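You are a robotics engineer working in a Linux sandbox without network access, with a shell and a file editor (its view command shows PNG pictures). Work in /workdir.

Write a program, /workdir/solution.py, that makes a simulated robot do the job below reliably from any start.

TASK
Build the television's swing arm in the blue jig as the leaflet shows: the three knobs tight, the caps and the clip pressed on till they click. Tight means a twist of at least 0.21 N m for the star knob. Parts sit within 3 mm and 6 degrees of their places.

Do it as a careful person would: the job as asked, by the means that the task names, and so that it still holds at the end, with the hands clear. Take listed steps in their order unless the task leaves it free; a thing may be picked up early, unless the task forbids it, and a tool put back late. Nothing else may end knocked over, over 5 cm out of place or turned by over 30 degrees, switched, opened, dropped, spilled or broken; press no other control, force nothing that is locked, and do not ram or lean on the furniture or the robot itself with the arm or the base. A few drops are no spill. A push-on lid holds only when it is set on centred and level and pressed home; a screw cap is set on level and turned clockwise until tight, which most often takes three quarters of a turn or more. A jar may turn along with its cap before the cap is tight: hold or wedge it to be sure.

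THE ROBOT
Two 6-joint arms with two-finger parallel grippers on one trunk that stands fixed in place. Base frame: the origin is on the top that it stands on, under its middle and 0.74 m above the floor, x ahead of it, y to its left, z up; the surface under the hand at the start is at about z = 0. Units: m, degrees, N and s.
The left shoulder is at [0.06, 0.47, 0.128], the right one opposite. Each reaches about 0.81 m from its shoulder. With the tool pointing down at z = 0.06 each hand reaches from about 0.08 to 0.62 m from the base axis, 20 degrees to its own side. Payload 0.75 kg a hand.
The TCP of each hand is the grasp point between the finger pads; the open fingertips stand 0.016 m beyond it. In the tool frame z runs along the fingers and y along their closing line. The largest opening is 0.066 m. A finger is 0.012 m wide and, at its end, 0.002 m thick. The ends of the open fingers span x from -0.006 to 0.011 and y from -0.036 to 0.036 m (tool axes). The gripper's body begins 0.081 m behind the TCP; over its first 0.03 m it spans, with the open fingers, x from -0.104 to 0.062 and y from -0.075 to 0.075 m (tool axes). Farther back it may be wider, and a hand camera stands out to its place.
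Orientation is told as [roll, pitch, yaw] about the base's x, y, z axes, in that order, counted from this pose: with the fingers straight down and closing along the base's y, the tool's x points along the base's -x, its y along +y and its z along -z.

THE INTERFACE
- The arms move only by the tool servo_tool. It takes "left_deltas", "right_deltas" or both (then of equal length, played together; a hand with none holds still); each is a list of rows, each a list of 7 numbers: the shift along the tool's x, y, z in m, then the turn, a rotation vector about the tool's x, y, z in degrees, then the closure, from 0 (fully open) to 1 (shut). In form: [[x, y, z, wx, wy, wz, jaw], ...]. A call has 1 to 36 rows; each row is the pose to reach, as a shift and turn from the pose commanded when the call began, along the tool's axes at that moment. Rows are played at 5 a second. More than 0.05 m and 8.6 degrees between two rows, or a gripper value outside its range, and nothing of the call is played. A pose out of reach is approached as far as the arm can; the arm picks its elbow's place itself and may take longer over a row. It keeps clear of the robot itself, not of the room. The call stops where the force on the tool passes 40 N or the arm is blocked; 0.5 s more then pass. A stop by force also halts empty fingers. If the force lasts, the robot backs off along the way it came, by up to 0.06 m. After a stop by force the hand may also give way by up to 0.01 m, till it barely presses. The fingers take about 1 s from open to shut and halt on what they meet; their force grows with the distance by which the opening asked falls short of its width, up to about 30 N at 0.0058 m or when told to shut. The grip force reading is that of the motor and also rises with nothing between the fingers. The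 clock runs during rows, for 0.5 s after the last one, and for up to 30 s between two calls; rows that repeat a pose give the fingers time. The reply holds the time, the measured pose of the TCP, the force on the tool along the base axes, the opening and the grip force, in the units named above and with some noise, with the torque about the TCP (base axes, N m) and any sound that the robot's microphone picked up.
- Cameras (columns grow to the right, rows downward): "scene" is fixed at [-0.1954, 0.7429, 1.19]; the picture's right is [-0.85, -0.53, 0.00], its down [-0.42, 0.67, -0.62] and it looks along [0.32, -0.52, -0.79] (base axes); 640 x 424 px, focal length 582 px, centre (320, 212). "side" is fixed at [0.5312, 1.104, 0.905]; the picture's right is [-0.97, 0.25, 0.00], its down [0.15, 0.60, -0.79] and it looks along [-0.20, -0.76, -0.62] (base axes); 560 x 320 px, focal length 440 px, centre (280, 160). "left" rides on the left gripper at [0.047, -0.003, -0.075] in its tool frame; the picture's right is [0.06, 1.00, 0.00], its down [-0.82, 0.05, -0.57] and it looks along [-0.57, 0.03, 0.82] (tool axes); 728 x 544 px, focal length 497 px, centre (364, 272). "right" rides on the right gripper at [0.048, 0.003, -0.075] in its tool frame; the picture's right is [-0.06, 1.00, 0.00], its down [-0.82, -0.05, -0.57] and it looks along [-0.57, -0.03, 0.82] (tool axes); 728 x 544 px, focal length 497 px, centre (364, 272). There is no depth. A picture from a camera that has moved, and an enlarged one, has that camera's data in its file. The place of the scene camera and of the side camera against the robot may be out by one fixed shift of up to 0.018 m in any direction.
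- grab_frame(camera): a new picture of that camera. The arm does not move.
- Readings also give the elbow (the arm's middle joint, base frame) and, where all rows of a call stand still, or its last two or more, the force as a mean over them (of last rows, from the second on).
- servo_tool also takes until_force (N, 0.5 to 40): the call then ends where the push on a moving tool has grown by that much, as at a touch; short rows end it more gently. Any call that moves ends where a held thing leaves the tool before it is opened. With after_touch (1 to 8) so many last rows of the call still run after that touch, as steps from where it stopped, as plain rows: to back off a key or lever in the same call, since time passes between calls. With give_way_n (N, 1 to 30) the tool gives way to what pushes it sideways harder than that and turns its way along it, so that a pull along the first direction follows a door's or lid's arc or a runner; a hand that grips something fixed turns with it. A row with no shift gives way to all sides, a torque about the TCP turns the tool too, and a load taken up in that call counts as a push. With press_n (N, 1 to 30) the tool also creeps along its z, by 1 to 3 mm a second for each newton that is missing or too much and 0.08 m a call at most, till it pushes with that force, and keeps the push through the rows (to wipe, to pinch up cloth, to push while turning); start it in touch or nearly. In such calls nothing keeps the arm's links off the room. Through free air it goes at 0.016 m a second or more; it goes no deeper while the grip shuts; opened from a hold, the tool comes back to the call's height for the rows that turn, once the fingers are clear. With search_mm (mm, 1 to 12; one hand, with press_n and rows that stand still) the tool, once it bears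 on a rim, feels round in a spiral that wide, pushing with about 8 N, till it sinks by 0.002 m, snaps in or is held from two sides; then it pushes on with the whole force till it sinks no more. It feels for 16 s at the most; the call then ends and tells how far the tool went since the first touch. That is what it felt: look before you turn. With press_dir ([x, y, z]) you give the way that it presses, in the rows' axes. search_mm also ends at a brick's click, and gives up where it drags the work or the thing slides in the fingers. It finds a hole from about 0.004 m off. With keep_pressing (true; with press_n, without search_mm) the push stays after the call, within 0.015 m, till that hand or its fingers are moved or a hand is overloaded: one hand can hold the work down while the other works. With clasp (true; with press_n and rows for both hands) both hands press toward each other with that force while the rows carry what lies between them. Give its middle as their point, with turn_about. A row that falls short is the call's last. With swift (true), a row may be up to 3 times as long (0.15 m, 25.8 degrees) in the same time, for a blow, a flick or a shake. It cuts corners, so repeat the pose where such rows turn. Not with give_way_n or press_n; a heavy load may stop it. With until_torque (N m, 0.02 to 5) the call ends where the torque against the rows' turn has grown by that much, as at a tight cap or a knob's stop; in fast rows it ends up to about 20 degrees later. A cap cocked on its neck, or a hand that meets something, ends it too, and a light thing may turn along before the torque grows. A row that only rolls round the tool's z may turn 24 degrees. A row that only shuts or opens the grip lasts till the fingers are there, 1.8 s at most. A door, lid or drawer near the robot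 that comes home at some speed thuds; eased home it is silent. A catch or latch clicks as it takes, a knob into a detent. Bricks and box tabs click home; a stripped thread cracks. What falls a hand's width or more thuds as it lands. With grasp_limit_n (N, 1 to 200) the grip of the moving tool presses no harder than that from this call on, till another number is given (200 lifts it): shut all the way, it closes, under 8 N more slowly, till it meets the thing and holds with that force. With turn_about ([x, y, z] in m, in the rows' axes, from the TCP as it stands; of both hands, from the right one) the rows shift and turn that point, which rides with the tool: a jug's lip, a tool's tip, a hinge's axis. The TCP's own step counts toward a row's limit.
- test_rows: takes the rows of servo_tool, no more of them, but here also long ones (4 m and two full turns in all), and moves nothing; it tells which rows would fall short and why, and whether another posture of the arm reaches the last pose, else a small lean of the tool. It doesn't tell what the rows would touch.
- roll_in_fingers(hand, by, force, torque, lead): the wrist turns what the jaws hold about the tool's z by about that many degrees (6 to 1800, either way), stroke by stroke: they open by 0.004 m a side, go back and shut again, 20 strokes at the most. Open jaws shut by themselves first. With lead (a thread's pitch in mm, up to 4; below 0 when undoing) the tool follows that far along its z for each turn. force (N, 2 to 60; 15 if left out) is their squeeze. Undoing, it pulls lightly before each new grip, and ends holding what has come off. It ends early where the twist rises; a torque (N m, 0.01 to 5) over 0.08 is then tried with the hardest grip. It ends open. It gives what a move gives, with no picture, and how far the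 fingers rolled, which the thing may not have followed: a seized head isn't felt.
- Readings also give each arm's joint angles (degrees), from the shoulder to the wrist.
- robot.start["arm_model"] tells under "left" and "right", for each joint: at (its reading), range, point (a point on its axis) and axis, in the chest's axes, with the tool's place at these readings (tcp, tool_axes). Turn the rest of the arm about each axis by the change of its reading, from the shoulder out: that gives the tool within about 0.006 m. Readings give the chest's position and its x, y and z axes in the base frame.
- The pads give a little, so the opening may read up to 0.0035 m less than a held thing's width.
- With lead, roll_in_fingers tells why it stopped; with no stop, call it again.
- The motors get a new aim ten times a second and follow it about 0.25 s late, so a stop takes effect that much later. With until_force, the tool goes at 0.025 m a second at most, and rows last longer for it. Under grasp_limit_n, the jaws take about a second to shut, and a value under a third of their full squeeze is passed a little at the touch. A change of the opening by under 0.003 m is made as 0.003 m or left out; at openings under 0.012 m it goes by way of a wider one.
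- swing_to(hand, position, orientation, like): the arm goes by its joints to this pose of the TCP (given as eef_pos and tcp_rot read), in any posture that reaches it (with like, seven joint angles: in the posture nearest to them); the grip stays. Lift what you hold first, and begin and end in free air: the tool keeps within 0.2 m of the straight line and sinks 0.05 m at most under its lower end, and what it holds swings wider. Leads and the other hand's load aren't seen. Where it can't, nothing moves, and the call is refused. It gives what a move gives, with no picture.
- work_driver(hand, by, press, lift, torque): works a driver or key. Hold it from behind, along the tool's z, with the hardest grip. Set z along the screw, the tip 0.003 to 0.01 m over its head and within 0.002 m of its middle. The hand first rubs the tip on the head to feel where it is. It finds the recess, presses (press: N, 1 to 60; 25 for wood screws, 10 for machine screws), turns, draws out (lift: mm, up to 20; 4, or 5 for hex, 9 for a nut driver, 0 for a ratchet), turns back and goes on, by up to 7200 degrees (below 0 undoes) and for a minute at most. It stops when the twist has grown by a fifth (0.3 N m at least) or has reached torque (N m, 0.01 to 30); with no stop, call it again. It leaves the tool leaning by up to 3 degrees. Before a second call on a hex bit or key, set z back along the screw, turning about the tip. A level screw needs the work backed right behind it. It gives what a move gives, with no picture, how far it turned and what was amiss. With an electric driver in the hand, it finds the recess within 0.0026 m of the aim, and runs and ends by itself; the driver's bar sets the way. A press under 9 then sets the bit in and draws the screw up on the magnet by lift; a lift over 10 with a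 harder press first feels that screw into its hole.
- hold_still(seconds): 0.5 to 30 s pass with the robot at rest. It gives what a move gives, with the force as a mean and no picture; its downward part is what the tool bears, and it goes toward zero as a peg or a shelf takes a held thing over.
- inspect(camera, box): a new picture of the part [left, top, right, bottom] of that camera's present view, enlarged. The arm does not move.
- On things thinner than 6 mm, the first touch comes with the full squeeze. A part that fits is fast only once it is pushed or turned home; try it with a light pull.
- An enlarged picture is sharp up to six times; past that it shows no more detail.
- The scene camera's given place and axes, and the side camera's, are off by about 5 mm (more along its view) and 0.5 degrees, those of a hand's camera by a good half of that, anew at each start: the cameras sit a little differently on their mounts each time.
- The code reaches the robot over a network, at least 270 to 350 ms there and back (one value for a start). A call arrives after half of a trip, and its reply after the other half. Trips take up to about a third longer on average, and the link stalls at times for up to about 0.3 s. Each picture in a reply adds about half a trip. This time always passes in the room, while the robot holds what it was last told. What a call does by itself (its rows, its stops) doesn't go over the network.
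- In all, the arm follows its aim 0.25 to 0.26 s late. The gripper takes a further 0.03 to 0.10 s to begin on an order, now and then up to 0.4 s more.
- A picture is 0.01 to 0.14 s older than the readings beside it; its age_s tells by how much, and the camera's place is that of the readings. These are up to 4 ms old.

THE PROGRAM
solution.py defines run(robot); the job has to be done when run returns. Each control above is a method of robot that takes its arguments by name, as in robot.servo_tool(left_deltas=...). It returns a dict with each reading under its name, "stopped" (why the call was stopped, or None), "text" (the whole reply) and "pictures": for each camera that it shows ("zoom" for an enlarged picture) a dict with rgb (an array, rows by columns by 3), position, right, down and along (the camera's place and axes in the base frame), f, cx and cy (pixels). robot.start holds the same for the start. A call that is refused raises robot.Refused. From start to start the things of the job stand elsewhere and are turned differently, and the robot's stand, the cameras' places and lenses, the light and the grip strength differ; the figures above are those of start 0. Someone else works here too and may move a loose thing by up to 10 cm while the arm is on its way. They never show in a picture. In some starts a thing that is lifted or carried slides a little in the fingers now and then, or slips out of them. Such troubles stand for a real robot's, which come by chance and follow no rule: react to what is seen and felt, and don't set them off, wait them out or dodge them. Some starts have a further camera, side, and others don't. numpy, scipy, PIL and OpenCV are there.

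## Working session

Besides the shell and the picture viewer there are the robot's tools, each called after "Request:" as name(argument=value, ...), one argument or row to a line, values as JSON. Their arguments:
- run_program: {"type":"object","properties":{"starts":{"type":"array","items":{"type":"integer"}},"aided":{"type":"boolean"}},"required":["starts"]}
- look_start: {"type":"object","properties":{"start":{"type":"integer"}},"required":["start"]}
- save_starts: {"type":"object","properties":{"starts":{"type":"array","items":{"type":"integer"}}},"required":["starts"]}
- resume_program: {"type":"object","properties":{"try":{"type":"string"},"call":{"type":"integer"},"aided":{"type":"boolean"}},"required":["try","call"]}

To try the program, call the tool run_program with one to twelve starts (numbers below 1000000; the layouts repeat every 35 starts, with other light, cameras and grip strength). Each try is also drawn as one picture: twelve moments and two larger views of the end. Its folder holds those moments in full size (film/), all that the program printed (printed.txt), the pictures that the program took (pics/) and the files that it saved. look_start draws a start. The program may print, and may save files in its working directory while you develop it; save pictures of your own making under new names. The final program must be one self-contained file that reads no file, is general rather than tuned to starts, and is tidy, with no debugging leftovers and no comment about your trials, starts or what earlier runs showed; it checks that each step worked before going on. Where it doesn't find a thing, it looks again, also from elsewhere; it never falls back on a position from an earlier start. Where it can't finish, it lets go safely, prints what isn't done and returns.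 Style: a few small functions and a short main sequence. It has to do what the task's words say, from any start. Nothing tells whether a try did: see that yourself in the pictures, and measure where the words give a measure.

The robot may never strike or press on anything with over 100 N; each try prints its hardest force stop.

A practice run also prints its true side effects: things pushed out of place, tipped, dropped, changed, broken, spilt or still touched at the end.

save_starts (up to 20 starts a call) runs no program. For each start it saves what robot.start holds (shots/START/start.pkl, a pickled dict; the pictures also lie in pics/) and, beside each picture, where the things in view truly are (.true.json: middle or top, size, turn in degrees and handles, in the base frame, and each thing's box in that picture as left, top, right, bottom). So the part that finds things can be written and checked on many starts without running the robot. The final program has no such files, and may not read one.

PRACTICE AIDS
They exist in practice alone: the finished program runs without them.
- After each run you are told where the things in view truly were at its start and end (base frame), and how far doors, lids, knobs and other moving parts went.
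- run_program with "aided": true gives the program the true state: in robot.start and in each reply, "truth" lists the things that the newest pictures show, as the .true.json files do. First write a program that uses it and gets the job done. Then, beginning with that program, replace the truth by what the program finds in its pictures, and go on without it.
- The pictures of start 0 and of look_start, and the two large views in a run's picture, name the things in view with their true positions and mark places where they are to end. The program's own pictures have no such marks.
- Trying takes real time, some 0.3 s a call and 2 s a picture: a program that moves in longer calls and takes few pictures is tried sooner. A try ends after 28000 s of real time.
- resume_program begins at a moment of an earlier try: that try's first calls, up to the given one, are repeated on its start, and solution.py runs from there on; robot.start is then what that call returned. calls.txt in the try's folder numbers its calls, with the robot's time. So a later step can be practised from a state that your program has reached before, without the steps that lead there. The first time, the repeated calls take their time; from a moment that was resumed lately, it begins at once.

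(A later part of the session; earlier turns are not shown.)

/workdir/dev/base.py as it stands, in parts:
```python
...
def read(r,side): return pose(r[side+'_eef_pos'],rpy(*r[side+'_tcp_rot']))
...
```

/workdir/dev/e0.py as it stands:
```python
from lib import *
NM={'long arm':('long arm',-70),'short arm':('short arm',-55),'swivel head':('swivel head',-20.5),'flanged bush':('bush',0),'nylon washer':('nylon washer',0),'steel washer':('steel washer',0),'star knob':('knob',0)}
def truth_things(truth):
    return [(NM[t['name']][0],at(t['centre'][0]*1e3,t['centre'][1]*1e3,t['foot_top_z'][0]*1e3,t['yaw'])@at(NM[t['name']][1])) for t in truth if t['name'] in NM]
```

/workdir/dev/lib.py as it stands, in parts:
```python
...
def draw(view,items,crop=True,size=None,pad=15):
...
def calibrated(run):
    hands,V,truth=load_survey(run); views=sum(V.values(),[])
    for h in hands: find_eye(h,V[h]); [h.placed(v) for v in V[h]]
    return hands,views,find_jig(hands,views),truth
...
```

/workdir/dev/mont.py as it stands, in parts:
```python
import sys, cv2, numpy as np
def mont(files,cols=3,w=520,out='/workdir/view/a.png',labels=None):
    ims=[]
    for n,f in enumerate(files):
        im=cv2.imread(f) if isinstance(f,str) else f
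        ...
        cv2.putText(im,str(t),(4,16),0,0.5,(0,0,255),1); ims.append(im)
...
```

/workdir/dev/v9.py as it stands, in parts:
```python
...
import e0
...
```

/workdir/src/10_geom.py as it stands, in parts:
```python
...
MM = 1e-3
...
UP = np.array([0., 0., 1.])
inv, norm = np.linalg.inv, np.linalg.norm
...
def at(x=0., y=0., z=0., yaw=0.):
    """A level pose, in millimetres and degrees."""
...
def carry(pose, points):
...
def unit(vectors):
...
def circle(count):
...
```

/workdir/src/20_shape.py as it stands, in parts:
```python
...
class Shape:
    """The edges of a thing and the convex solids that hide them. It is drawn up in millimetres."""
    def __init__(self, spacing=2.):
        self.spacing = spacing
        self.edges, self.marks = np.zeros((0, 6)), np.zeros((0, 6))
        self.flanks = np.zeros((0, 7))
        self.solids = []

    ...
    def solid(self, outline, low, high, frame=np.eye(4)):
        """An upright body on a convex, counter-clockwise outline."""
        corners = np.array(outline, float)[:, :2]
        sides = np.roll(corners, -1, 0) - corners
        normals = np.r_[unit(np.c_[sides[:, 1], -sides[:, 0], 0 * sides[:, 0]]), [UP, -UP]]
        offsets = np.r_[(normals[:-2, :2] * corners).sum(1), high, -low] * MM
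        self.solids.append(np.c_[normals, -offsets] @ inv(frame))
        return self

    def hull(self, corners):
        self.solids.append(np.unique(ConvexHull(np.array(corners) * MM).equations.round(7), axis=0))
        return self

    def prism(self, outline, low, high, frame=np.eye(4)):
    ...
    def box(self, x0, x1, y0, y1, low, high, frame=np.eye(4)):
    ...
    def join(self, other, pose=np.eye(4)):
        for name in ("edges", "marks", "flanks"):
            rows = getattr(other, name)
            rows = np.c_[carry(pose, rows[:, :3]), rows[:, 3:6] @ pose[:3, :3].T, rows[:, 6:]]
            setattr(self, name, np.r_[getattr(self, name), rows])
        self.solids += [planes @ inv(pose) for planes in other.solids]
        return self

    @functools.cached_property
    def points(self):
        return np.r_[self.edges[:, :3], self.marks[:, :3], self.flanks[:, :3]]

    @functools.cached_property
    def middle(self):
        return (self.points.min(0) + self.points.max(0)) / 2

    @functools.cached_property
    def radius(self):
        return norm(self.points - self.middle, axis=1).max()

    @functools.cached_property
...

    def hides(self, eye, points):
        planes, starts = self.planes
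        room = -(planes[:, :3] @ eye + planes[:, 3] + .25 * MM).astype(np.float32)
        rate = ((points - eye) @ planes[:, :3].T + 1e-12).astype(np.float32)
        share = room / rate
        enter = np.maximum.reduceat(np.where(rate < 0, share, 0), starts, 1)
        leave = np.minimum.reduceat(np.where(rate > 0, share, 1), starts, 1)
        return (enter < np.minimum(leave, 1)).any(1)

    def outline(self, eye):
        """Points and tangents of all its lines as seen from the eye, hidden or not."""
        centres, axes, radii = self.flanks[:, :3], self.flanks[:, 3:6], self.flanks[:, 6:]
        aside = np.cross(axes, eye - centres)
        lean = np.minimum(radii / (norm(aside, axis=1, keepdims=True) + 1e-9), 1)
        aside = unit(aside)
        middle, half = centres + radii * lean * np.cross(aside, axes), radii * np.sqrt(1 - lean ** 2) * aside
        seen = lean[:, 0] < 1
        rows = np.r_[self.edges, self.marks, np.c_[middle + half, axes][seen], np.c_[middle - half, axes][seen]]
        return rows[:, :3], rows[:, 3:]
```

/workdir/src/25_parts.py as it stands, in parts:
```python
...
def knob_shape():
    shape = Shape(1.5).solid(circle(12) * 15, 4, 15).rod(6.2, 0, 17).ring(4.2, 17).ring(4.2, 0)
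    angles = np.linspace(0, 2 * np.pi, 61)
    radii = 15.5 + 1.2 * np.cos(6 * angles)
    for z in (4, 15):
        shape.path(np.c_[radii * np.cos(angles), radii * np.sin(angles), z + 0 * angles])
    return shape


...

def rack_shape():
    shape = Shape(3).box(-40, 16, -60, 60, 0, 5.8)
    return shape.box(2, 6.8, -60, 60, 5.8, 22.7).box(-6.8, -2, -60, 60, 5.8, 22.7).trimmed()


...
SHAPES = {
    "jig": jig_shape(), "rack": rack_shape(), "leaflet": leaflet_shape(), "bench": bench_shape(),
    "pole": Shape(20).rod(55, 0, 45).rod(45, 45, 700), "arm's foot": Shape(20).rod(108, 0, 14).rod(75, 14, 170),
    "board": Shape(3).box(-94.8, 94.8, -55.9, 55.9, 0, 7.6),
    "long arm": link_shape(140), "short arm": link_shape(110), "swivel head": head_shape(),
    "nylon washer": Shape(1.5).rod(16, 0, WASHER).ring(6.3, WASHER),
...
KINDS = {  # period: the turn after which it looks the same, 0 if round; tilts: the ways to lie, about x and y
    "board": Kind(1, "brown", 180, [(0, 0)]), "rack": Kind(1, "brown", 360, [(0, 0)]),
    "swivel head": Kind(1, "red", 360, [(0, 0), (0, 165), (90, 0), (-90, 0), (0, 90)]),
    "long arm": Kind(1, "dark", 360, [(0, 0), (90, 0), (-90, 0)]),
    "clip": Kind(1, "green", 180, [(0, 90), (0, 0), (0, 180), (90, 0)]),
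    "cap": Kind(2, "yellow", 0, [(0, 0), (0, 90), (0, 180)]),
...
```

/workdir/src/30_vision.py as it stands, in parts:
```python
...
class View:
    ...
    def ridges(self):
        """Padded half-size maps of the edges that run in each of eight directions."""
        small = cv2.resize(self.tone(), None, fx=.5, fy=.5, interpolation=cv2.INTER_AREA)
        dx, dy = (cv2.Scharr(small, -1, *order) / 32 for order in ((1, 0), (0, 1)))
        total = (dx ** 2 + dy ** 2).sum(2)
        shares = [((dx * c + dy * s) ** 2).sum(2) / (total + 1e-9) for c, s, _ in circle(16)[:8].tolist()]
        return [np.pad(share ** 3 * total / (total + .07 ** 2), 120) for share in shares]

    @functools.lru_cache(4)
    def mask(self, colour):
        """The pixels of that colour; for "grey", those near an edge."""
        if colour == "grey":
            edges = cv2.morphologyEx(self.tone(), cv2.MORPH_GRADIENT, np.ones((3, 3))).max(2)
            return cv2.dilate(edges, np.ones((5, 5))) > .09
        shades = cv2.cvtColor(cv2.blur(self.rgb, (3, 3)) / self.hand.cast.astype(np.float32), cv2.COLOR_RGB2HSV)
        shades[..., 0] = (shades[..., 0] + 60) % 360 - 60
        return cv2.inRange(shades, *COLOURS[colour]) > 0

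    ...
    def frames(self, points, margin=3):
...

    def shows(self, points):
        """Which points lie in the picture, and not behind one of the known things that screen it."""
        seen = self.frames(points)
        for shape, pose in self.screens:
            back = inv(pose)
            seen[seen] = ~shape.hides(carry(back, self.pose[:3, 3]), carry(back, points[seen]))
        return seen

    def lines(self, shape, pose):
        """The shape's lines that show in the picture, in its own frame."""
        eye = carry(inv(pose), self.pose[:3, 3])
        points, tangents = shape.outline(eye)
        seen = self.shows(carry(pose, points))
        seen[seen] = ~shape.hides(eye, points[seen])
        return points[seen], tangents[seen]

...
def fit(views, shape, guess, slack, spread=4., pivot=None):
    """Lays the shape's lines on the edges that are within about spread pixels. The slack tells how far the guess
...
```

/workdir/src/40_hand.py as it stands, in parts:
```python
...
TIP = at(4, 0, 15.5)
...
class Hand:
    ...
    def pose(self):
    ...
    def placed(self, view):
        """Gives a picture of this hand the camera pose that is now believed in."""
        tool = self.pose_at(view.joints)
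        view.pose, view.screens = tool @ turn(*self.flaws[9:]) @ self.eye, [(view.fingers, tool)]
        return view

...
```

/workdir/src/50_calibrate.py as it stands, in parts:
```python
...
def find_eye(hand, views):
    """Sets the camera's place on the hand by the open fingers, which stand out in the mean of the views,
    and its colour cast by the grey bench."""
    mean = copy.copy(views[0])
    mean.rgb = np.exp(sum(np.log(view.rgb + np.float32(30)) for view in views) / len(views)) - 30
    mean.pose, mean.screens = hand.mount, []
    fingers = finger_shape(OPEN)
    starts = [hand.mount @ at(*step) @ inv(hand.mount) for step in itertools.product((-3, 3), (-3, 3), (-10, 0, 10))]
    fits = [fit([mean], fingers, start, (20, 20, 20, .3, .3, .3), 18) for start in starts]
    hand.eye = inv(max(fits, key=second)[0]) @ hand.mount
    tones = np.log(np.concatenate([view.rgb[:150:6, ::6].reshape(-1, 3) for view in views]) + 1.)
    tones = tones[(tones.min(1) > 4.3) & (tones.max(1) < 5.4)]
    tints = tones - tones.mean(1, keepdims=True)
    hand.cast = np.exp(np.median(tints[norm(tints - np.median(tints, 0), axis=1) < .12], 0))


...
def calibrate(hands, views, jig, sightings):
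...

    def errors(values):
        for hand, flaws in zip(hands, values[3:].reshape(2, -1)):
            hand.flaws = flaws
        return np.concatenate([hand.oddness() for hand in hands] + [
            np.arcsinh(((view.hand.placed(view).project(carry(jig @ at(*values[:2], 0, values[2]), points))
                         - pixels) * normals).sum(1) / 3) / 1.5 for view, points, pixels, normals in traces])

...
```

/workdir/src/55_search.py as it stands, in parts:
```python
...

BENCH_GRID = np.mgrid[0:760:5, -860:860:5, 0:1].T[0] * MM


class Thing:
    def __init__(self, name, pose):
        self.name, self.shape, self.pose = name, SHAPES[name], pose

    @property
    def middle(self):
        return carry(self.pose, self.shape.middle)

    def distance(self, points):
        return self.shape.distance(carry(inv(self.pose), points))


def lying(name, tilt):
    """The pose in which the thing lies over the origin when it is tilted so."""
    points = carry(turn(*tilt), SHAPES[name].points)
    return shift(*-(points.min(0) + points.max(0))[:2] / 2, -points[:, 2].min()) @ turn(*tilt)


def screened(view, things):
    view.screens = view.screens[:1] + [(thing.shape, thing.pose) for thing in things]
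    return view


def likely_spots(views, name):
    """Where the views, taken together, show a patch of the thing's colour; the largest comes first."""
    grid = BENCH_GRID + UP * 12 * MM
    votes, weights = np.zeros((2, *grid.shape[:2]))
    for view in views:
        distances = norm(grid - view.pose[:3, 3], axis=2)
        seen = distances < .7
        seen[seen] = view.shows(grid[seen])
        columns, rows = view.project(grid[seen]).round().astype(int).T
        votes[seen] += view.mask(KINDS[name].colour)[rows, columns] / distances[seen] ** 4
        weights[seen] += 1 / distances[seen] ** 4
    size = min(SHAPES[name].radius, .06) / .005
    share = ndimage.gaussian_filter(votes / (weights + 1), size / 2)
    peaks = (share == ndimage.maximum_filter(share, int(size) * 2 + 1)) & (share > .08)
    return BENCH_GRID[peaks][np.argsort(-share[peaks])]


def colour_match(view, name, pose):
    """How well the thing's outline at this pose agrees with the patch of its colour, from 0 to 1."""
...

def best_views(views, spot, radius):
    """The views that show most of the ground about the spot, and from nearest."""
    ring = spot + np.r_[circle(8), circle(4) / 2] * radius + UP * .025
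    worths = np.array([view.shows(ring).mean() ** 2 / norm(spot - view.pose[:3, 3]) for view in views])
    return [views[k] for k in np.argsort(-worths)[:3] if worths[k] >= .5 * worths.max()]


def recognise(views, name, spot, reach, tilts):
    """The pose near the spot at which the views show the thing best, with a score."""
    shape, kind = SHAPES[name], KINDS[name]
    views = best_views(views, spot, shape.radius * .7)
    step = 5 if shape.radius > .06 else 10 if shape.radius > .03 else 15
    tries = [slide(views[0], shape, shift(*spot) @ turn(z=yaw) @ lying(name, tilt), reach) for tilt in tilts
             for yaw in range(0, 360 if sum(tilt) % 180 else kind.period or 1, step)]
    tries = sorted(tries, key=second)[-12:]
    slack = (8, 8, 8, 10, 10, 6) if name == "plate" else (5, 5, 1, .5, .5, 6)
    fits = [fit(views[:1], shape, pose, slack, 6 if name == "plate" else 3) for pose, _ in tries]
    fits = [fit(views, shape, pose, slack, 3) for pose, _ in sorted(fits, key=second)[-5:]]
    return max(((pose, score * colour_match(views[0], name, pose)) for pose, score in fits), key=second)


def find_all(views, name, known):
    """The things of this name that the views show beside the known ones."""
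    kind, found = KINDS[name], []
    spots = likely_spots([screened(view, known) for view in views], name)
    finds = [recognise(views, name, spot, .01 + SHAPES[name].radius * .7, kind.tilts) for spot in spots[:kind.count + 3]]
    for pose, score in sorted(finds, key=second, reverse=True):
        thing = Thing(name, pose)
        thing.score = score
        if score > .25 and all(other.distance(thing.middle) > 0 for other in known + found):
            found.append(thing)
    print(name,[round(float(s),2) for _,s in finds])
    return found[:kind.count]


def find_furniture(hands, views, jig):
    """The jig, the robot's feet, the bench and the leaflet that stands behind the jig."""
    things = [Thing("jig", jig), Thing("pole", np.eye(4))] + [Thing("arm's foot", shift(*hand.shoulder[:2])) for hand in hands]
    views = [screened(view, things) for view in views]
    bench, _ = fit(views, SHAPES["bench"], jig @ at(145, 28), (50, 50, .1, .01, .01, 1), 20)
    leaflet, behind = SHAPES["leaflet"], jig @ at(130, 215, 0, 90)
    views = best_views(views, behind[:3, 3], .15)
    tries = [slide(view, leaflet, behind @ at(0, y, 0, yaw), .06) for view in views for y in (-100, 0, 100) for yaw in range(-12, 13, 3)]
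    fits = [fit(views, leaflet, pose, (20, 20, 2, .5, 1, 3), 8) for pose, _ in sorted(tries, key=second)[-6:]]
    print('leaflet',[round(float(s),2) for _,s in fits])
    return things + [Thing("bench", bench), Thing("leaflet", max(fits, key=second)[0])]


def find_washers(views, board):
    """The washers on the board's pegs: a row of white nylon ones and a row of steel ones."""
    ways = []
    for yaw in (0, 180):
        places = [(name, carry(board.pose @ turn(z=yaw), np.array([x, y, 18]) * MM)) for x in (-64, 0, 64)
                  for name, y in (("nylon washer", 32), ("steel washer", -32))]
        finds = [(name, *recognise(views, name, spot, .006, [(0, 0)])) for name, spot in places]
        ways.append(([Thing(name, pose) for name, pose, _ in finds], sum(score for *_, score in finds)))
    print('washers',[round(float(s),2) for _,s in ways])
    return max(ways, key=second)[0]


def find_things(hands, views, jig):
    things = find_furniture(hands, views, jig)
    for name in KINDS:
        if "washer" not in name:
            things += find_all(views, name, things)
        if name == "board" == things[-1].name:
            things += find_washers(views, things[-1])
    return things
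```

```bash
cd /workdir && python3 - <<'E'
s=open('src/50_calibrate.py').read()
s=s.replace('''    errors(values)
''','''    errors(values)
    for view in views:
        view.hand.placed(view)
''')
open('src/50_calibrate.py','w').write(s)
s=open('src/20_shape.py').read()
a=s.index('    def hides'); b=s.index('    def outline')
s=s[:a]+'''    def hides(self, eye, points):
        planes, starts = self.planes
        ahead = self.middle - eye
        hidden = (unit(points - eye) @ ahead) ** 2 > ahead @ ahead - (self.radius + MM) ** 2
        if hidden.any():
            room = -(planes[:, :3] @ eye + planes[:, 3] + .25 * MM).astype(np.float32)[:, None]
            rate = planes[:, :3].astype(np.float32) @ (points[hidden] - eye).astype(np.float32).T + 1e-12
            share = room / rate
            enter, leave = np.where(rate < 0, share, 0), np.where(rate > 0, share, 1)
            hidden[hidden] = np.any([enter[a:b].max(0) < np.minimum(leave[a:b].min(0), 1)
                                     for a, b in zip(starts, [*starts[1:], None])], 0)
        return hidden

'''+s[b:]
s=s.replace("self.solids = []","self.solids, self.points = [], np.zeros((0, 3))")
s=s.replace('''        self.solids.append(np.c_[normals, -offsets] @ inv(frame))
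''','''        self.solids.append(np.c_[normals, -offsets] @ inv(frame))
        self.points = np.r_[self.points, carry(frame, np.array([(*xy, z) for xy in corners for z in (low, high)]) * MM)]
''')
s=s.replace('''.equations.round(7), axis=0))
''','''.equations.round(7), axis=0))
        self.points = np.r_[self.points, np.array(corners) * MM]
''')
s=s.replace('''for planes in other.solids]
''','''for planes in other.solids]
        self.points = np.r_[self.points, carry(pose, other.points)]
''')
s=s.replace('''    @functools.cached_property
    def points(self):
        return np.r_[self.edges[:, :3], self.marks[:, :3], self.flanks[:, :3]]

''','')
open('src/20_shape.py','w').write(s)
s=open('src/25_parts.py').read().replace("solid(circle(12) * 15, 4, 15)","solid(circle(12) * 15.7, 4, 15)"); open('src/25_parts.py','w').write(s)
s=open('src/50_calibrate.py').read().replace("(20, 20, 20, .3, .3, .3), 18)","(20, 20, 20, .3, .3, .3), 18, TIP)"); open('src/50_calibrate.py','w').write(s)
E
cd dev; export OMP_NUM_THREADS=1; python3 -m cProfile -o /tmp/p v9.py 011_start0 011_start3; python3 -c "
import pstats;pstats.Stats('/tmp/p').sort_stats('tottime').print_stats(8)" | tail -12
```

```text
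leaflet [0.94, 0.94, 0.85, 0.74, 0.94, 0.85]
board [0.7, 0.08, 0.01, 0.0]
washers [4.68, 2.62]
rack [0.16, 0.81, 0.0, 0.03]
swivel head [0.7]
long arm [0.3, 0.24, 0.13, 0.79]
clip [0.15]
cap [0.87, 0.9, 0.08]
bush [0.32, 0.36, 0.59, 0.17, 0.82, 0.53]
knob [0.09, 0.46, 0.22, 0.3, 0.22, 0.31]
short arm [0.19, 0.35, 0.33, 0.22]
plate [0.42, 0.38, 0.37, 0.27]
011_start0 time 27.1 [('bench', array([144.,  27.,  -0.,   0.,  -0.,  -0.])), ('leaflet', array([145., 210.,   3.,   0.,  -1.,  82.]))]
  BAD [('short arm', array([0.27  , 0.2931]), array([754.95,   0.  ])), ('bush', array([ 0.438, -0.411]), array([123.88,   1.  ])), ('knob', array([ 0.645, -0.355]), array([999,   0])), ('knob', array([ 0.459, -0.24 ]), array([944.47,   1.  ])), ('knob', array([ 0.425, -0.493]), array([999,   0]))] plate [0.348, 0.418, 0.013] -131.0 90 [(array([0.592, 0.78 , 0.001]), 45, np.float64(0.7))]
leaflet [0.71, 0.88, 0.7, 0.84, 0.97, 0.97]
board [0.53, 0.06, 0.01, 0.01]
washers [4.54, 3.07]
rack [0.15, 0.78, 0.03, 0.03]
swivel head [0.72]
long arm [0.06, 0.29, 0.29, 0.21]
clip [0.65]
cap [0.87, 0.9, 0.05]
bush [0.19, 0.4, 0.24, 0.54, 0.66, 0.22]
knob [0.24, 0.21, 0.14, 0.31, 0.33, 0.3]
short arm [0.34, 0.49, 0.35, 0.37]
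plate [0.44, 0.35, 0.49, 0.27]
011_start3 time 27.4 [('bench', array([145.,  31.,  -0.,   0.,  -0.,   0.])), ('leaflet', array([141., 219.,   2.,   0.,  -1.,  90.]))]
  BAD [('bush', array([ 0.427, -0.522]), array([82.16,  1.  ])), ('long arm', array([0.2006, 0.0901]), array([582.21,   1.  ])), ('short arm', array([0.0936, 0.1884]), array([433.68,  -0.  ])), ('bush', array([ 0.535, -0.541]), array([116.54,   1.  ])), ('knob', array([ 0.214, -0.243]), array([816.15,  -0.01])), ('knob', array([ 0.436, -0.207]), array([801.09,  -0.01])), ('knob', array([ 0.478, -0.374]), array([972.33,  -0.01]))] plate [0.553, 0.167, 0.017] 105.0 90 [(array([0.686, 0.613, 0.025]), 52, np.float64(0.79))]

   ncalls  tottime  percall  cumtime  percall filename:lineno(function)
   298290   11.129    0.000   19.820    0.000 /workdir/src/20_shape.py:102(hides)
  1343651    9.898    0.000    9.898    0.000 {method 'reduce' of 'numpy.ufunc' objects}
   765841    3.719    0.000    3.719    0.000 /workdir/src/10_geom.py:44(carry)
    16462    3.428    0.000   28.081    0.002 /workdir/src/30_vision.py:58(shows)
    21903    3.171    0.000    8.438    0.000 {built-in method builtins.sum}
      570    2.590    0.005    5.017    0.009 /workdir/src/30_vision.py:34(mask)
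  1367543    1.775    0.000    1.775    0.000 /workdir/src/30_vision.py:106(<genexpr>)
```

```bash
cd /workdir/dev && cat > v10.py <<'E'
from lib import *
ims=[]
for run in sys.argv[1:]:
    hands,views,jig,truth=calibrated(run)
    for k in(0,11,12,14):
        v=views[k]; ims.append(v.rgb[...,::-1].copy())
    for k in(0,11,12,14):
        v=views[k]; m=np.stack([v.mask('dark'),v.mask('grey'),v.mask('brown')],2).astype(np.uint8)*np.uint8([255,130,255]); ims.append(m)
mont(ims,4,400)
E
python3 v10.py 011_start0
```

```text
(no output)
```

View /workdir/view/a.png

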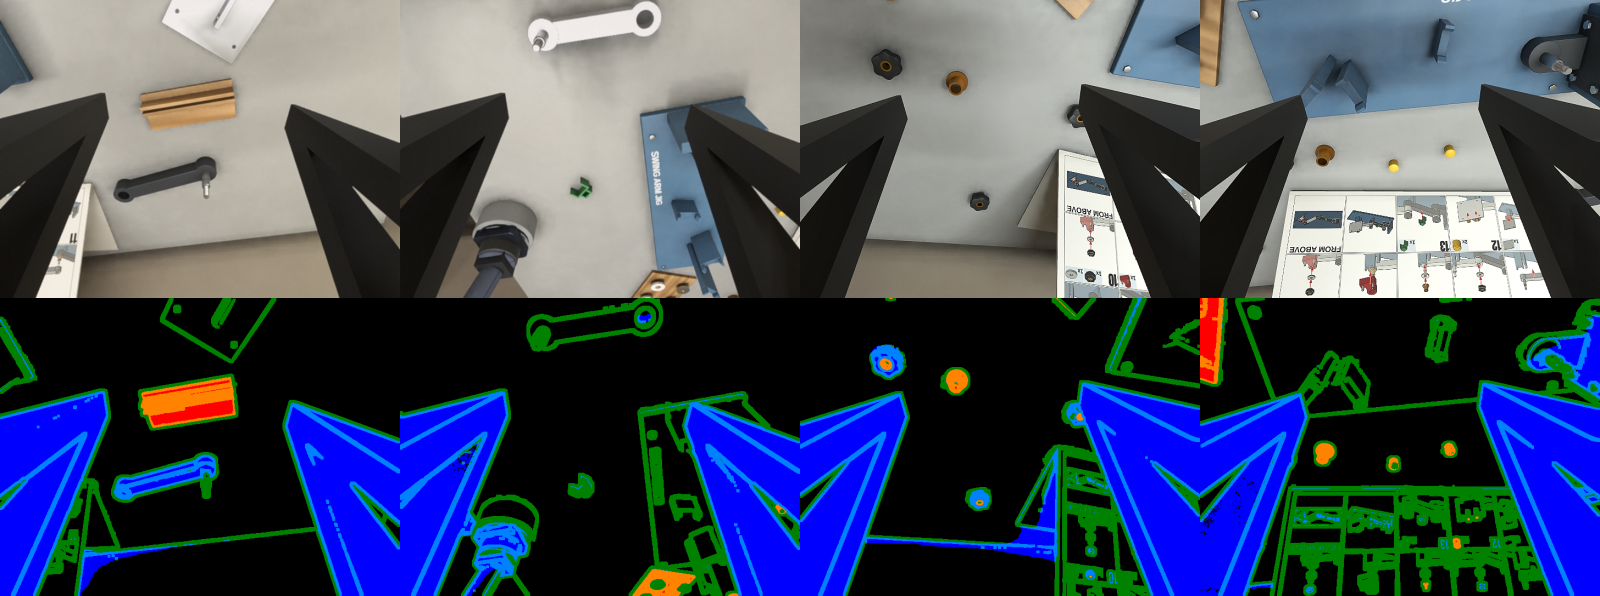

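```bash
cd /workdir && python3 - <<'E'
s=open('src/30_vision.py').read()
a=s.index('    def shows('); b=s.index('    def lines(')
s=s[:a]+'''    def shows(self, points):
        """Which points lie in the picture, and not behind one of the known things that screen it."""
        seen, eye = self.frames(points), self.pose[:3, 3]
        if self.screens and seen.any():
            aheads = np.array([thing.middle for thing in self.screens]) - eye
            nearest = (aheads ** 2).sum(1) - ((unit(points[seen] - eye) @ aheads.T) ** 2).max(0)
            for thing, miss in zip(self.screens, nearest):
                if miss < thing.shape.radius ** 2:
                    seen[seen] = ~thing.hides(eye, points[seen])
        return seen

'''+s[b:]
s=s.replace("@functools.lru_cache(4)\n    def mask","@functools.lru_cache(26)\n    def mask")
open('src/30_vision.py','w').write(s)
s=open('src/55_search.py').read()
a=s.index('class Thing'); b=s.index('def lying')
s=s[:a]+s[b:]
s=s.replace("BENCH_GRID = np.mgrid[0:760:5, -860:860:5, 0:1].T[0] * MM","BENCH_GRID = np.mgrid[-680:680:6, -340:400:6, 0:1].T[0] * MM")
s=s.replace("def likely_spots(views, name):","def likely_spots(views, name, bench):").replace("grid = BENCH_GRID + UP * 12 * MM","grid = carry(bench.pose @ at(z=12), BENCH_GRID)")
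s=s.replace("seen = distances < .7","seen = (distances < .7) & (grid[..., 0] > .02)").replace("/ .005","/ .006").replace("return BENCH_GRID[peaks][np.argsort(-share[peaks])]","return grid[peaks][np.argsort(-share[peaks])] * (1, 1, 0)")
s=s.replace("for view in views], name)","for view in views], name, named(known, 'bench'))")
s=s.replace('''def screened(''','''def named(things, name):
    return next(thing for thing in things if thing.name == name)


def screened(''')
open('src/55_search.py','w').write(s)
s=open('src/25_parts.py').read()+'''class Thing:
    def __init__(self, name, pose, shape=None):
        self.name, self.shape = name, shape or SHAPES[name]
        self.move_to(pose)

    def move_to(self, pose):
        self.pose, self.back, self.middle = pose, inv(pose), carry(pose, self.shape.middle)

    def distance(self, points):
        return self.shape.distance(carry(self.back, points))

    def hides(self, eye, points):
        return self.shape.hides(carry(self.back, eye), carry(self.back, points))


'''
open('src/25_parts.py','w').write(s)
s=open('src/40_hand.py').read().replace("[(view.fingers, tool)]",'[Thing("fingers", tool, view.fingers)]'); open('src/40_hand.py','w').write(s)
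E
cd dev; export OMP_NUM_THREADS=1; python3 v9.py 011_start0 011_start3
```

```text
Traceback (most recent call last):
  File "/workdir/dev/v9.py", line 6, in <module>
    things=find_things(hands,views,jig); print(run,'time',round(time.time()-t,1),[(t.name,g6(np.eye(4),inv(jig)@t.pose).round()) for t in things if t.name in('bench','leaflet')])
  File "/workdir/src/55_search.py", line 113, in find_things
    things = find_furniture(hands, views, jig)
  File "/workdir/src/55_search.py", line 91, in find_furniture
    bench, _ = fit(views, SHAPES["bench"], jig @ at(145, 28), (50, 50, .1, .01, .01, 1), 20)
               ~~~^^^^^^^^^^^^^^^^^^^^^^^^^^^^^^^^^^^^^^^^^^^^^^^^^^^^^^^^^^^^^^^^^^^^^^^^^^
  File "/workdir/src/30_vision.py", line 133, in fit
    sights = [(view, view.lines(shape, pose)) for view in views]
                     ~~~~~~~~~~^^^^^^^^^^^^^
  File "/workdir/src/30_vision.py", line 73, in lines
    seen = self.shows(carry(pose, points))
  File "/workdir/src/30_vision.py", line 62, in shows
    aheads = np.array([thing.middle for thing in self.screens]) - eye
                       ^^^^^^^^^^^^
AttributeError: 'tuple' object has no attribute 'middle'
```

```bash
cd /workdir && sed -i 's/view.screens\[:1\] + \[(thing.shape, thing.pose) for thing in things\]/view.screens[:1] + things/' src/55_search.py; cd dev; export OMP_NUM_THREADS=1; python3 v9.py 011_start0 011_start3
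```

```text
leaflet [0.94, 0.94, 0.85, 0.74, 0.94, 0.85]
board [0.53, 0.15, 0.01, 0.0]
washers [4.67, 2.55]
rack [0.18, 0.81, 0.01, 0.02]
swivel head [0.7]
long arm [0.3, 0.79, 0.11, 0.05]
clip [0.15]
cap [0.9, 0.87, 0.09]
bush [0.18, 0.25, 0.17, 0.82, 0.59, 0.7]
knob [0.29, 0.21, 0.77, 0.3, 0.79, 0.37]
short arm [0.31, 0.22, 0.25, 0.28]
plate [0.67, 0.27, 0.24, 0.36]
011_start0 time 17.0 [('bench', array([144.,  27.,  -0.,   0.,  -0.,  -0.])), ('leaflet', array([145., 210.,   3.,   0.,  -1.,  82.]))]
  BAD [('short arm', array([0.27  , 0.2931]), array([410.57,  -0.  ])), ('knob', array([ 0.425, -0.493]), array([254.71,   1.  ]))] plate [0.348, 0.418, 0.013] -131.0 90 [(array([ 0.222, -0.301,  0.008]), 60, np.float64(0.86))]
leaflet [0.71, 0.88, 0.7, 0.84, 0.97, 0.97]
board [0.63, 0.05, 0.01, 0.01]
washers [4.59, 2.93]
rack [0.14, 0.75, 0.01, 0.04]
swivel head [0.72]
long arm [0.21, 0.3, 0.46, 0.03]
clip [0.65]
cap [0.87, 0.9, 0.05]
bush [0.2, 0.39, 0.22, 0.52, 0.55, 0.12]
knob [0.34, 0.24, 0.8, 0.8, 0.08, 0.78]
short arm [0.24, 0.36, 0.43, 0.42]
plate [0.63, 0.42, 0.49, 0.28]
011_start3 time 17.1 [('bench', array([145.,  31.,  -0.,   0.,  -0.,   0.])), ('leaflet', array([141., 219.,   2.,   0.,  -1.,  90.]))]
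  BAD [('bush', array([ 0.427, -0.522]), array([141.5 ,  -0.25])), ('long arm', array([0.2006, 0.0901]), array([133.64,   1.  ])), ('bush', array([ 0.465, -0.45 ]), array([154.82,  -0.25])), ('short arm', array([0.0936, 0.1884]), array([682.98,   1.  ])), ('bush', array([ 0.535, -0.541]), array([245.25,  -0.25]))] plate [0.553, 0.167, 0.017] 105.0 90 [(array([ 0.268, -0.477,  0.015]), 90, np.float64(-1.0))]
```

```bash
cd /workdir && python3 - <<'E'
s=open('src/55_search.py').read()
a=s.index('def find_all('); b=s.index('def find_furniture')
s=s[:a]+'''def find_all(views, name, known, count):
    """Up to so many things of this name that the views show beside the known ones."""
    spots = likely_spots([screened(view, known) for view in views], name, named(known, "bench"))
    spots = sorted(spots, key=lambda spot: any(thing.distance(spot) < 12 * MM for thing in known))
    tilts, finds = KINDS[name].tilts, []
    for ways, spot in itertools.product((tilts[:1], tilts[1:]), spots[:count + 4]):
        if ways and sum(score > .55 for _, score in finds) < count:
            pose, score = recognise(views, name, spot, .01 + SHAPES[name].radius * .7, ways)
            print(name,spot.round(2),len(ways),round(score,2)) if VERBOSE else 0
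            finds = sorted(finds + [(Thing(name, pose), score)], key=second, reverse=True)
            finds = [(thing, score) for k, (thing, score) in enumerate(finds) if score > .35
                     and all(norm(other.middle - thing.middle) > thing.shape.radius for other, _ in finds[:k])]
    print(name,[round(float(s),2) for _,s in finds],end=' ')
    return [thing for thing, _ in finds[:count]]


'''+s[b:]
s=s.replace("find_all(views, name, things)","find_all(views, name, things, KINDS[name].count)").replace("BENCH_GRID = ","VERBOSE=0\nBENCH_GRID = ").replace("for _,s in fits])","for _,s in fits],end=' ')").replace("for _,s in ways])","for _,s in ways],end=' ')")
open('src/55_search.py','w').write(s)
s=open('src/25_parts.py').read()
s=s.replace('"board": Shape(3).box(-94.8, 94.8, -55.9, 55.9, 0, 7.6)','"board": board_shape()')
s=s.replace('''def rack_shape''','''def board_shape():
    shape = Shape(3).box(-94.8, 94.8, -55.9, 55.9, 0, 7.6)
    for x, y in itertools.product((-64, 0, 64), (-32, 32)):
        shape.solid(circle(8) * 10, 7.6, 18, at(x, y))
    return shape


def rack_shape''')
open('src/25_parts.py','w').write(s)
E
cd dev; export OMP_NUM_THREADS=1; python3 v9.py 011_start{0,3,5,8,11} | cut -c1-700
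```

```text
leaflet [0.94, 0.94, 0.85, 0.74, 0.94, 0.85] board [0.53] washers [4.67, 2.55] rack [0.81] swivel head [0.7] long arm [0.79] clip [] cap [0.9, 0.87] bush [0.82, 0.7, 0.59] knob [0.84, 0.79, 0.77] short arm [] plate [0.66, 0.5] 011_start0 time 11.5 [('bench', array([144.,  27.,  -0.,   0.,  -0.,  -0.])), ('leaflet', array([145., 210.,   3.,   0.,  -1.,  82.]))]
  BAD [('short arm', array([0.27  , 0.2931]), array([999,   0]))] plate [0.348, 0.418, 0.013] -131.0 90 [(array([0.346, 0.419, 0.011]), 90, np.float64(-1.0))]
leaflet [0.71, 0.88, 0.7, 0.84, 0.97, 0.97] board [0.62] washers [4.6, 2.89] rack [0.75] swivel head [0.72] long arm [0.47] clip [0.65] cap [0.9, 0.87] bush [0.7, 0.66, 0.63] knob [0.8, 0.8, 0.78] short arm [0.65, 0.45, 0.37] plate [0.66] 011_start3 time 11.4 [('bench', array([145.,  31.,  -0.,   0.,  -0.,   0.])), ('leaflet', array([141., 219.,   2.,   0.,  -1.,  90.]))]
  BAD [('long arm', array([0.2006, 0.0901]), array([133.99,   1.  ]))] plate [0.553, 0.167, 0.017] 105.0 90 [(array([ 0.832, -0.814,  0.02 ]), 44, np.float64(-0.69))]
leaflet [0.72, 0.75, 0.75, 0.65, 0.86, 0.73] board [0.81] washers [4.94, 2.8] rack [0.8] swivel head [0.57] long arm [0.77] clip [] cap [0.88, 0.88] bush [0.8, 0.8, 0.69] knob [0.85, 0.81, 0.77] short arm [0.67] plate [0.69] 011_start5 time 8.4 [('bench', array([147.,  19.,  -0.,   0.,  -0.,  -0.])), ('leaflet', array([128., 197.,   3.,   0.,  -0.,  87.]))]
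  BAD [] plate [0.25, 0.394, 0.011] -77.0 114 [(array([ 0.686, -0.837,  0.019]), 40, np.float64(-0.64))]
leaflet [0.68, 0.82, 0.82, 0.9, 0.83, 0.75] board [] rack [0.77] swivel head [] long arm [0.81] clip [0.6] cap [0.91, 0.91] bush [0.82, 0.72, 0.62] knob [0.83, 0.78, 0.75] short arm [0.64, 0.39, 0.38] plate [0.78, 0.55, 0.38, 0.37, 0.37] 011_start8 time 15.5 [('bench', array([123.,  15.,  -0.,   0.,  -0.,  -0.])), ('leaflet', array([132., 218.,   1.,   1.,  -1.,  91.]))]
  BAD [('nylon washer', array([ 0.268, -0.211]), array([999,   0])), ('steel washer', array([ 0.332, -0.205]), array([999,   0])), ('nylon washer', array([ 0.274, -0.275]), array([999,   0])), ('short arm', array([0.1441, 0.3468]), array([707.74,   0.01])), ('steel washer', array([ 0.338, -0.269]), array([999,   0])), ('nylon washer', array([ 0.28 , -0.338]), array([999,   0])), ('swivel head', array([0.3322, 0.5356]), array([999,   0])), ('steel washer', array([ 0.344, -0.332]), array([999,   0]))] plate [0.586, 0.481, 0.015] -178.0 61 [(array([ 0.834, -0.047,  0.031]), 110, np.float64(0.61))]
leaflet [0.61, 0.69, 0.85, 0.85, 0.75, 0.85] board [0.55] washers [4.12, 2.7] rack [0.81] swivel head [0.42] long arm [0.71] clip [0.68] cap [0.91, 0.91] bush [0.73, 0.54, 0.38] knob [0.62, 0.35] short arm [0.67] plate [0.69] 011_start11 time 15.8 [('bench', array([121.,  14.,  -0.,   0.,   0.,   0.])), ('leaflet', array([ 16., 215.,  -0.,   1.,  -1.,  89.]))]
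  BAD [('bush', array([ 0.587, -0.361]), array([5.17, 1.  ])), ('knob', array([ 0.591, -0.137]), array([15.53, -1.  ])), ('knob', array([ 0.517, -0.073]), array([99.83, -1.  ])), ('knob', array([ 0.18 , -0.307]), array([444.14,  -1.  ]))] plate [0.284, 0.468, 0.013] 164.0 91 [(array([0.597, 0.138, 0.022]), 102, np.float64(-0.98))]
```

View /workdir/view/a.png

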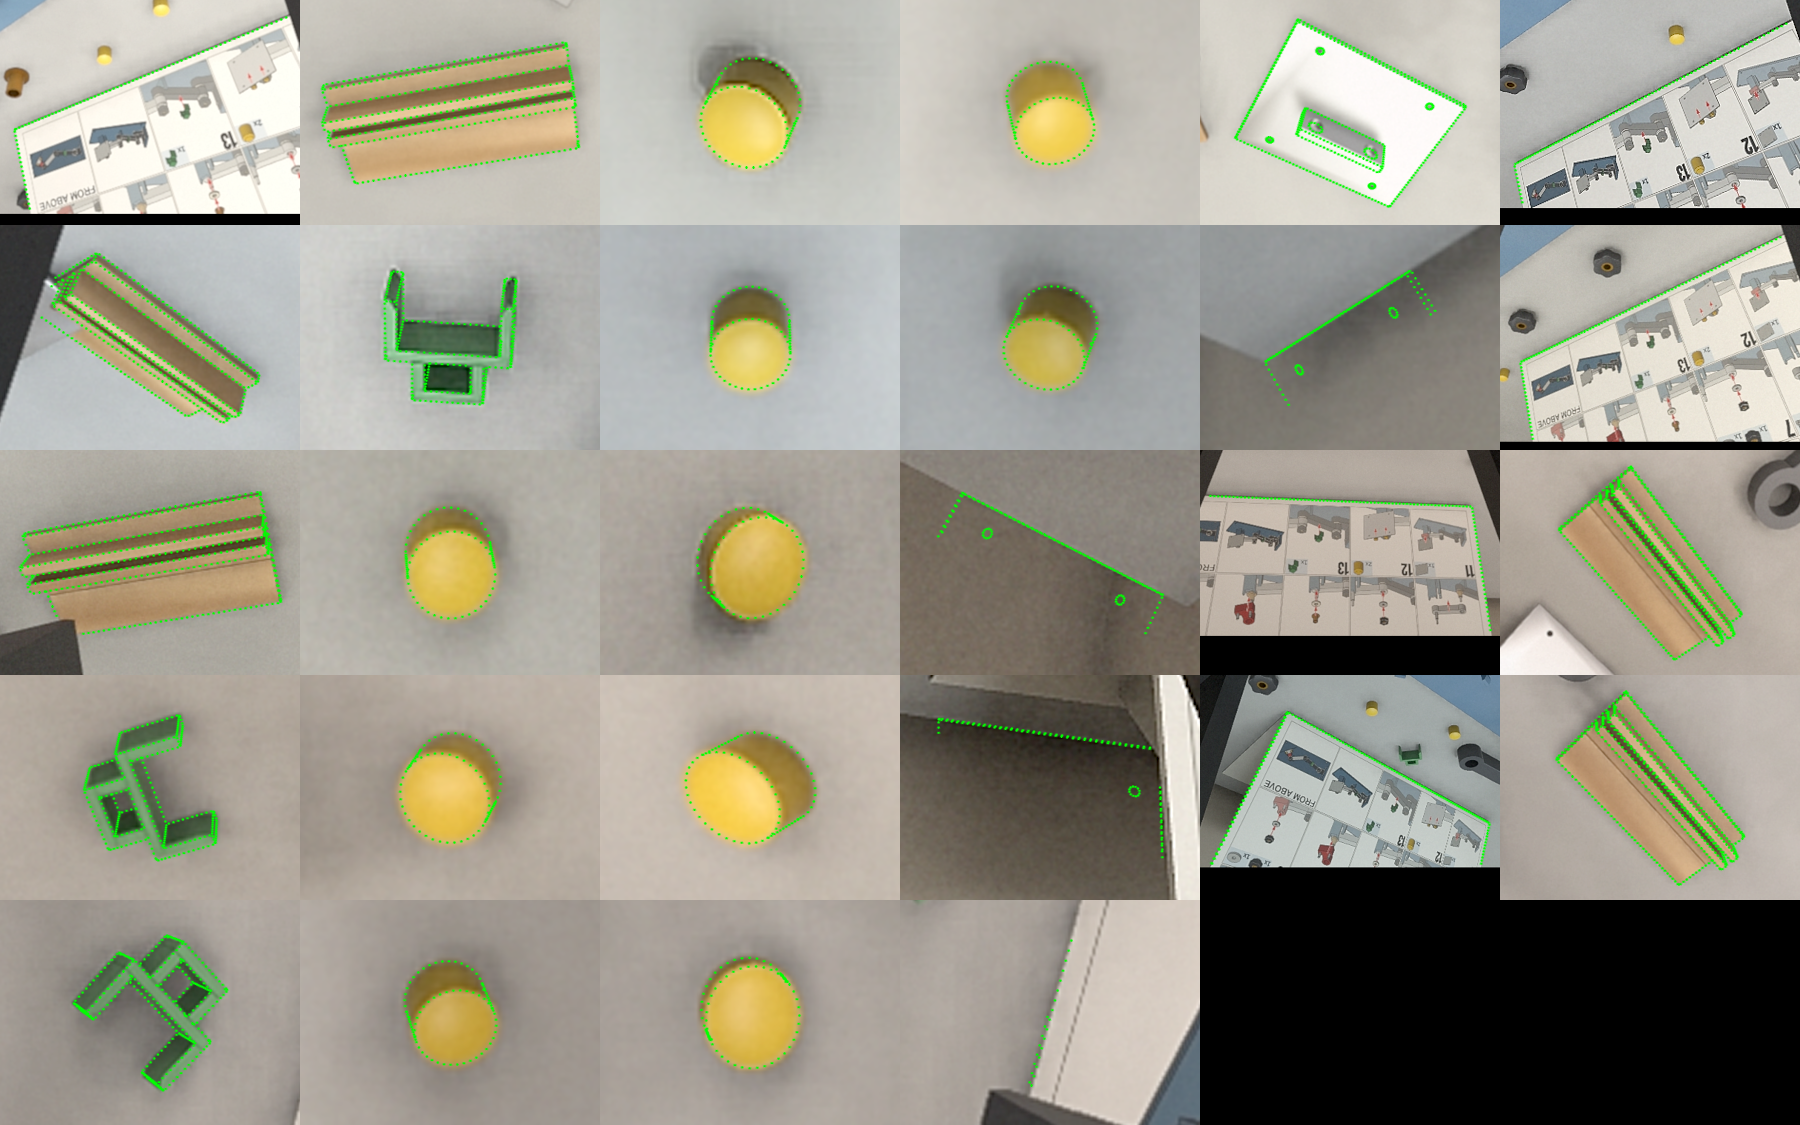

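```bash
cd /workdir && python3 - <<'E'
s=open('src/55_search.py').read()
s=s.replace('''    bench, _ = fit(views, SHAPES["bench"], jig @ at(145, 28), (50, 50, .1, .01, .01, 1), 20)
''','').replace('Thing("bench", bench)','Thing("bench", jig @ at(145, 28))')
s=s.replace('''    return max(((pose, score * colour_match(views[0], name, pose)) for pose, score in fits), key=second)''','''    return max(((pose, score * max(colour_match(view, name, pose) * in_sight(view, shape, pose) for view in views))
                for pose, score in fits), key=second)''')
s=s.replace('''def best_views''','''def in_sight(view, shape, pose):
    """One if most of the shape is in sight, and less as more of it is screened."""
    return min(1., view.shows(carry(pose, shape.points * .9 + shape.middle * .1)).mean() / .7)


def best_views''')
open('src/55_search.py','w').write(s)
E
cat > dev/v11.py <<'E'
from lib import *
import e0,lib
ims=[]
for a in sys.argv[1:]:
    run,name=a.split(':'); hands,views,jig,truth=calibrated(run); known=find_furniture(hands,views,jig)
    spots=likely_spots([screened(view, known) for view in views], name, named(known, "bench"))
    tr=[np.array(t['centre'])*(1,1,0) for t in truth if name in t['name']]
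    spot=min(spots,key=lambda s:norm(s-tr[0])) if tr else spots[0]; print(a,tr[:1],spot,[i for i,s in enumerate(spots) if (s==spot).all()])
    pose,sc=recognise(views,name,spot,.01 + SHAPES[name].radius * .7,KINDS[name].tilts[:1]); vs=best_views(views,spot,SHAPES[name].radius*.7)
    print(sc,[(round(fit([v],SHAPES[name],pose,[.01]*6,1)[1],2),round(colour_match(v,name,pose),2)) for v in vs])
    for v in (vs*2)[:2]: ims.append(draw(v,[(SHAPES[name],pose)],True,300,25))
    v=copy.copy(vs[0]); v.rgb=vs[0].rgb*vs[0].mask(KINDS[name].colour)[...,None]; ims.append(draw(v,[(SHAPES[name],pose)],True,300,25))
mont(ims,6,300)
E
cd dev; export OMP_NUM_THREADS=1; python3 v11.py 011_start0:clip "011_start0:short arm" "011_start3:long arm" 011_start8:board "011_start8:swivel head" 011_start11:knob | sed 's/np.float64//g'
```

```text
leaflet [0.94, 0.94, 0.85, 0.74, 0.94, 0.85] 011_start0:clip [] [0.1516 0.0502 0.    ] [0]
0.6973736423493483 [((0.77), (0.21)), ((0.79), (0.49)), ((0.64), (0.95))]
leaflet [0.94, 0.94, 0.85, 0.74, 0.94, 0.85] 011_start0:short arm [array([0.215, 0.295, 0.   ])] [0.2531 0.2905 0.    ] [17]
0.48218570082807555 [((0.42), 1.0), ((0.46), 1.0), ((0.58), 1.0)]
leaflet [0.71, 0.88, 0.7, 0.84, 0.97, 0.97] 011_start3:long arm [array([0.144, 0.049, 0.   ])] [0.1042 0.0209 0.    ] [2]
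0.5934316759423226 [((0.63), 1.0), ((0.48), 1.0), ((0.64), 1.0)]
leaflet [0.68, 0.82, 0.82, 0.9, 0.83, 0.75] 011_start8:board [] [0.4644 0.4528 0.    ] [0]
0.12847682826417667 [((0.25), (0.47)), ((0.18), (0.53)), ((0.27), (0.45))]
leaflet [0.68, 0.82, 0.82, 0.9, 0.83, 0.75] 011_start8:swivel head [array([0.334, 0.556, 0.   ])] [0.3383 0.5668 0.    ] [0]
0.7018021723753061 [((0.65), (0.22)), ((0.74), 1.0), ((0.71), 1.0)]
leaflet [0.61, 0.69, 0.85, 0.85, 0.75, 0.85] 011_start11:knob [array([ 0.591, -0.137,  0.   ])] [ 0.5833 -0.1366  0.    ] [15]
0.5880129398059541 [((0.82), 1.0), ((0.61), 1.0), ((0.37), 1.0)]
```

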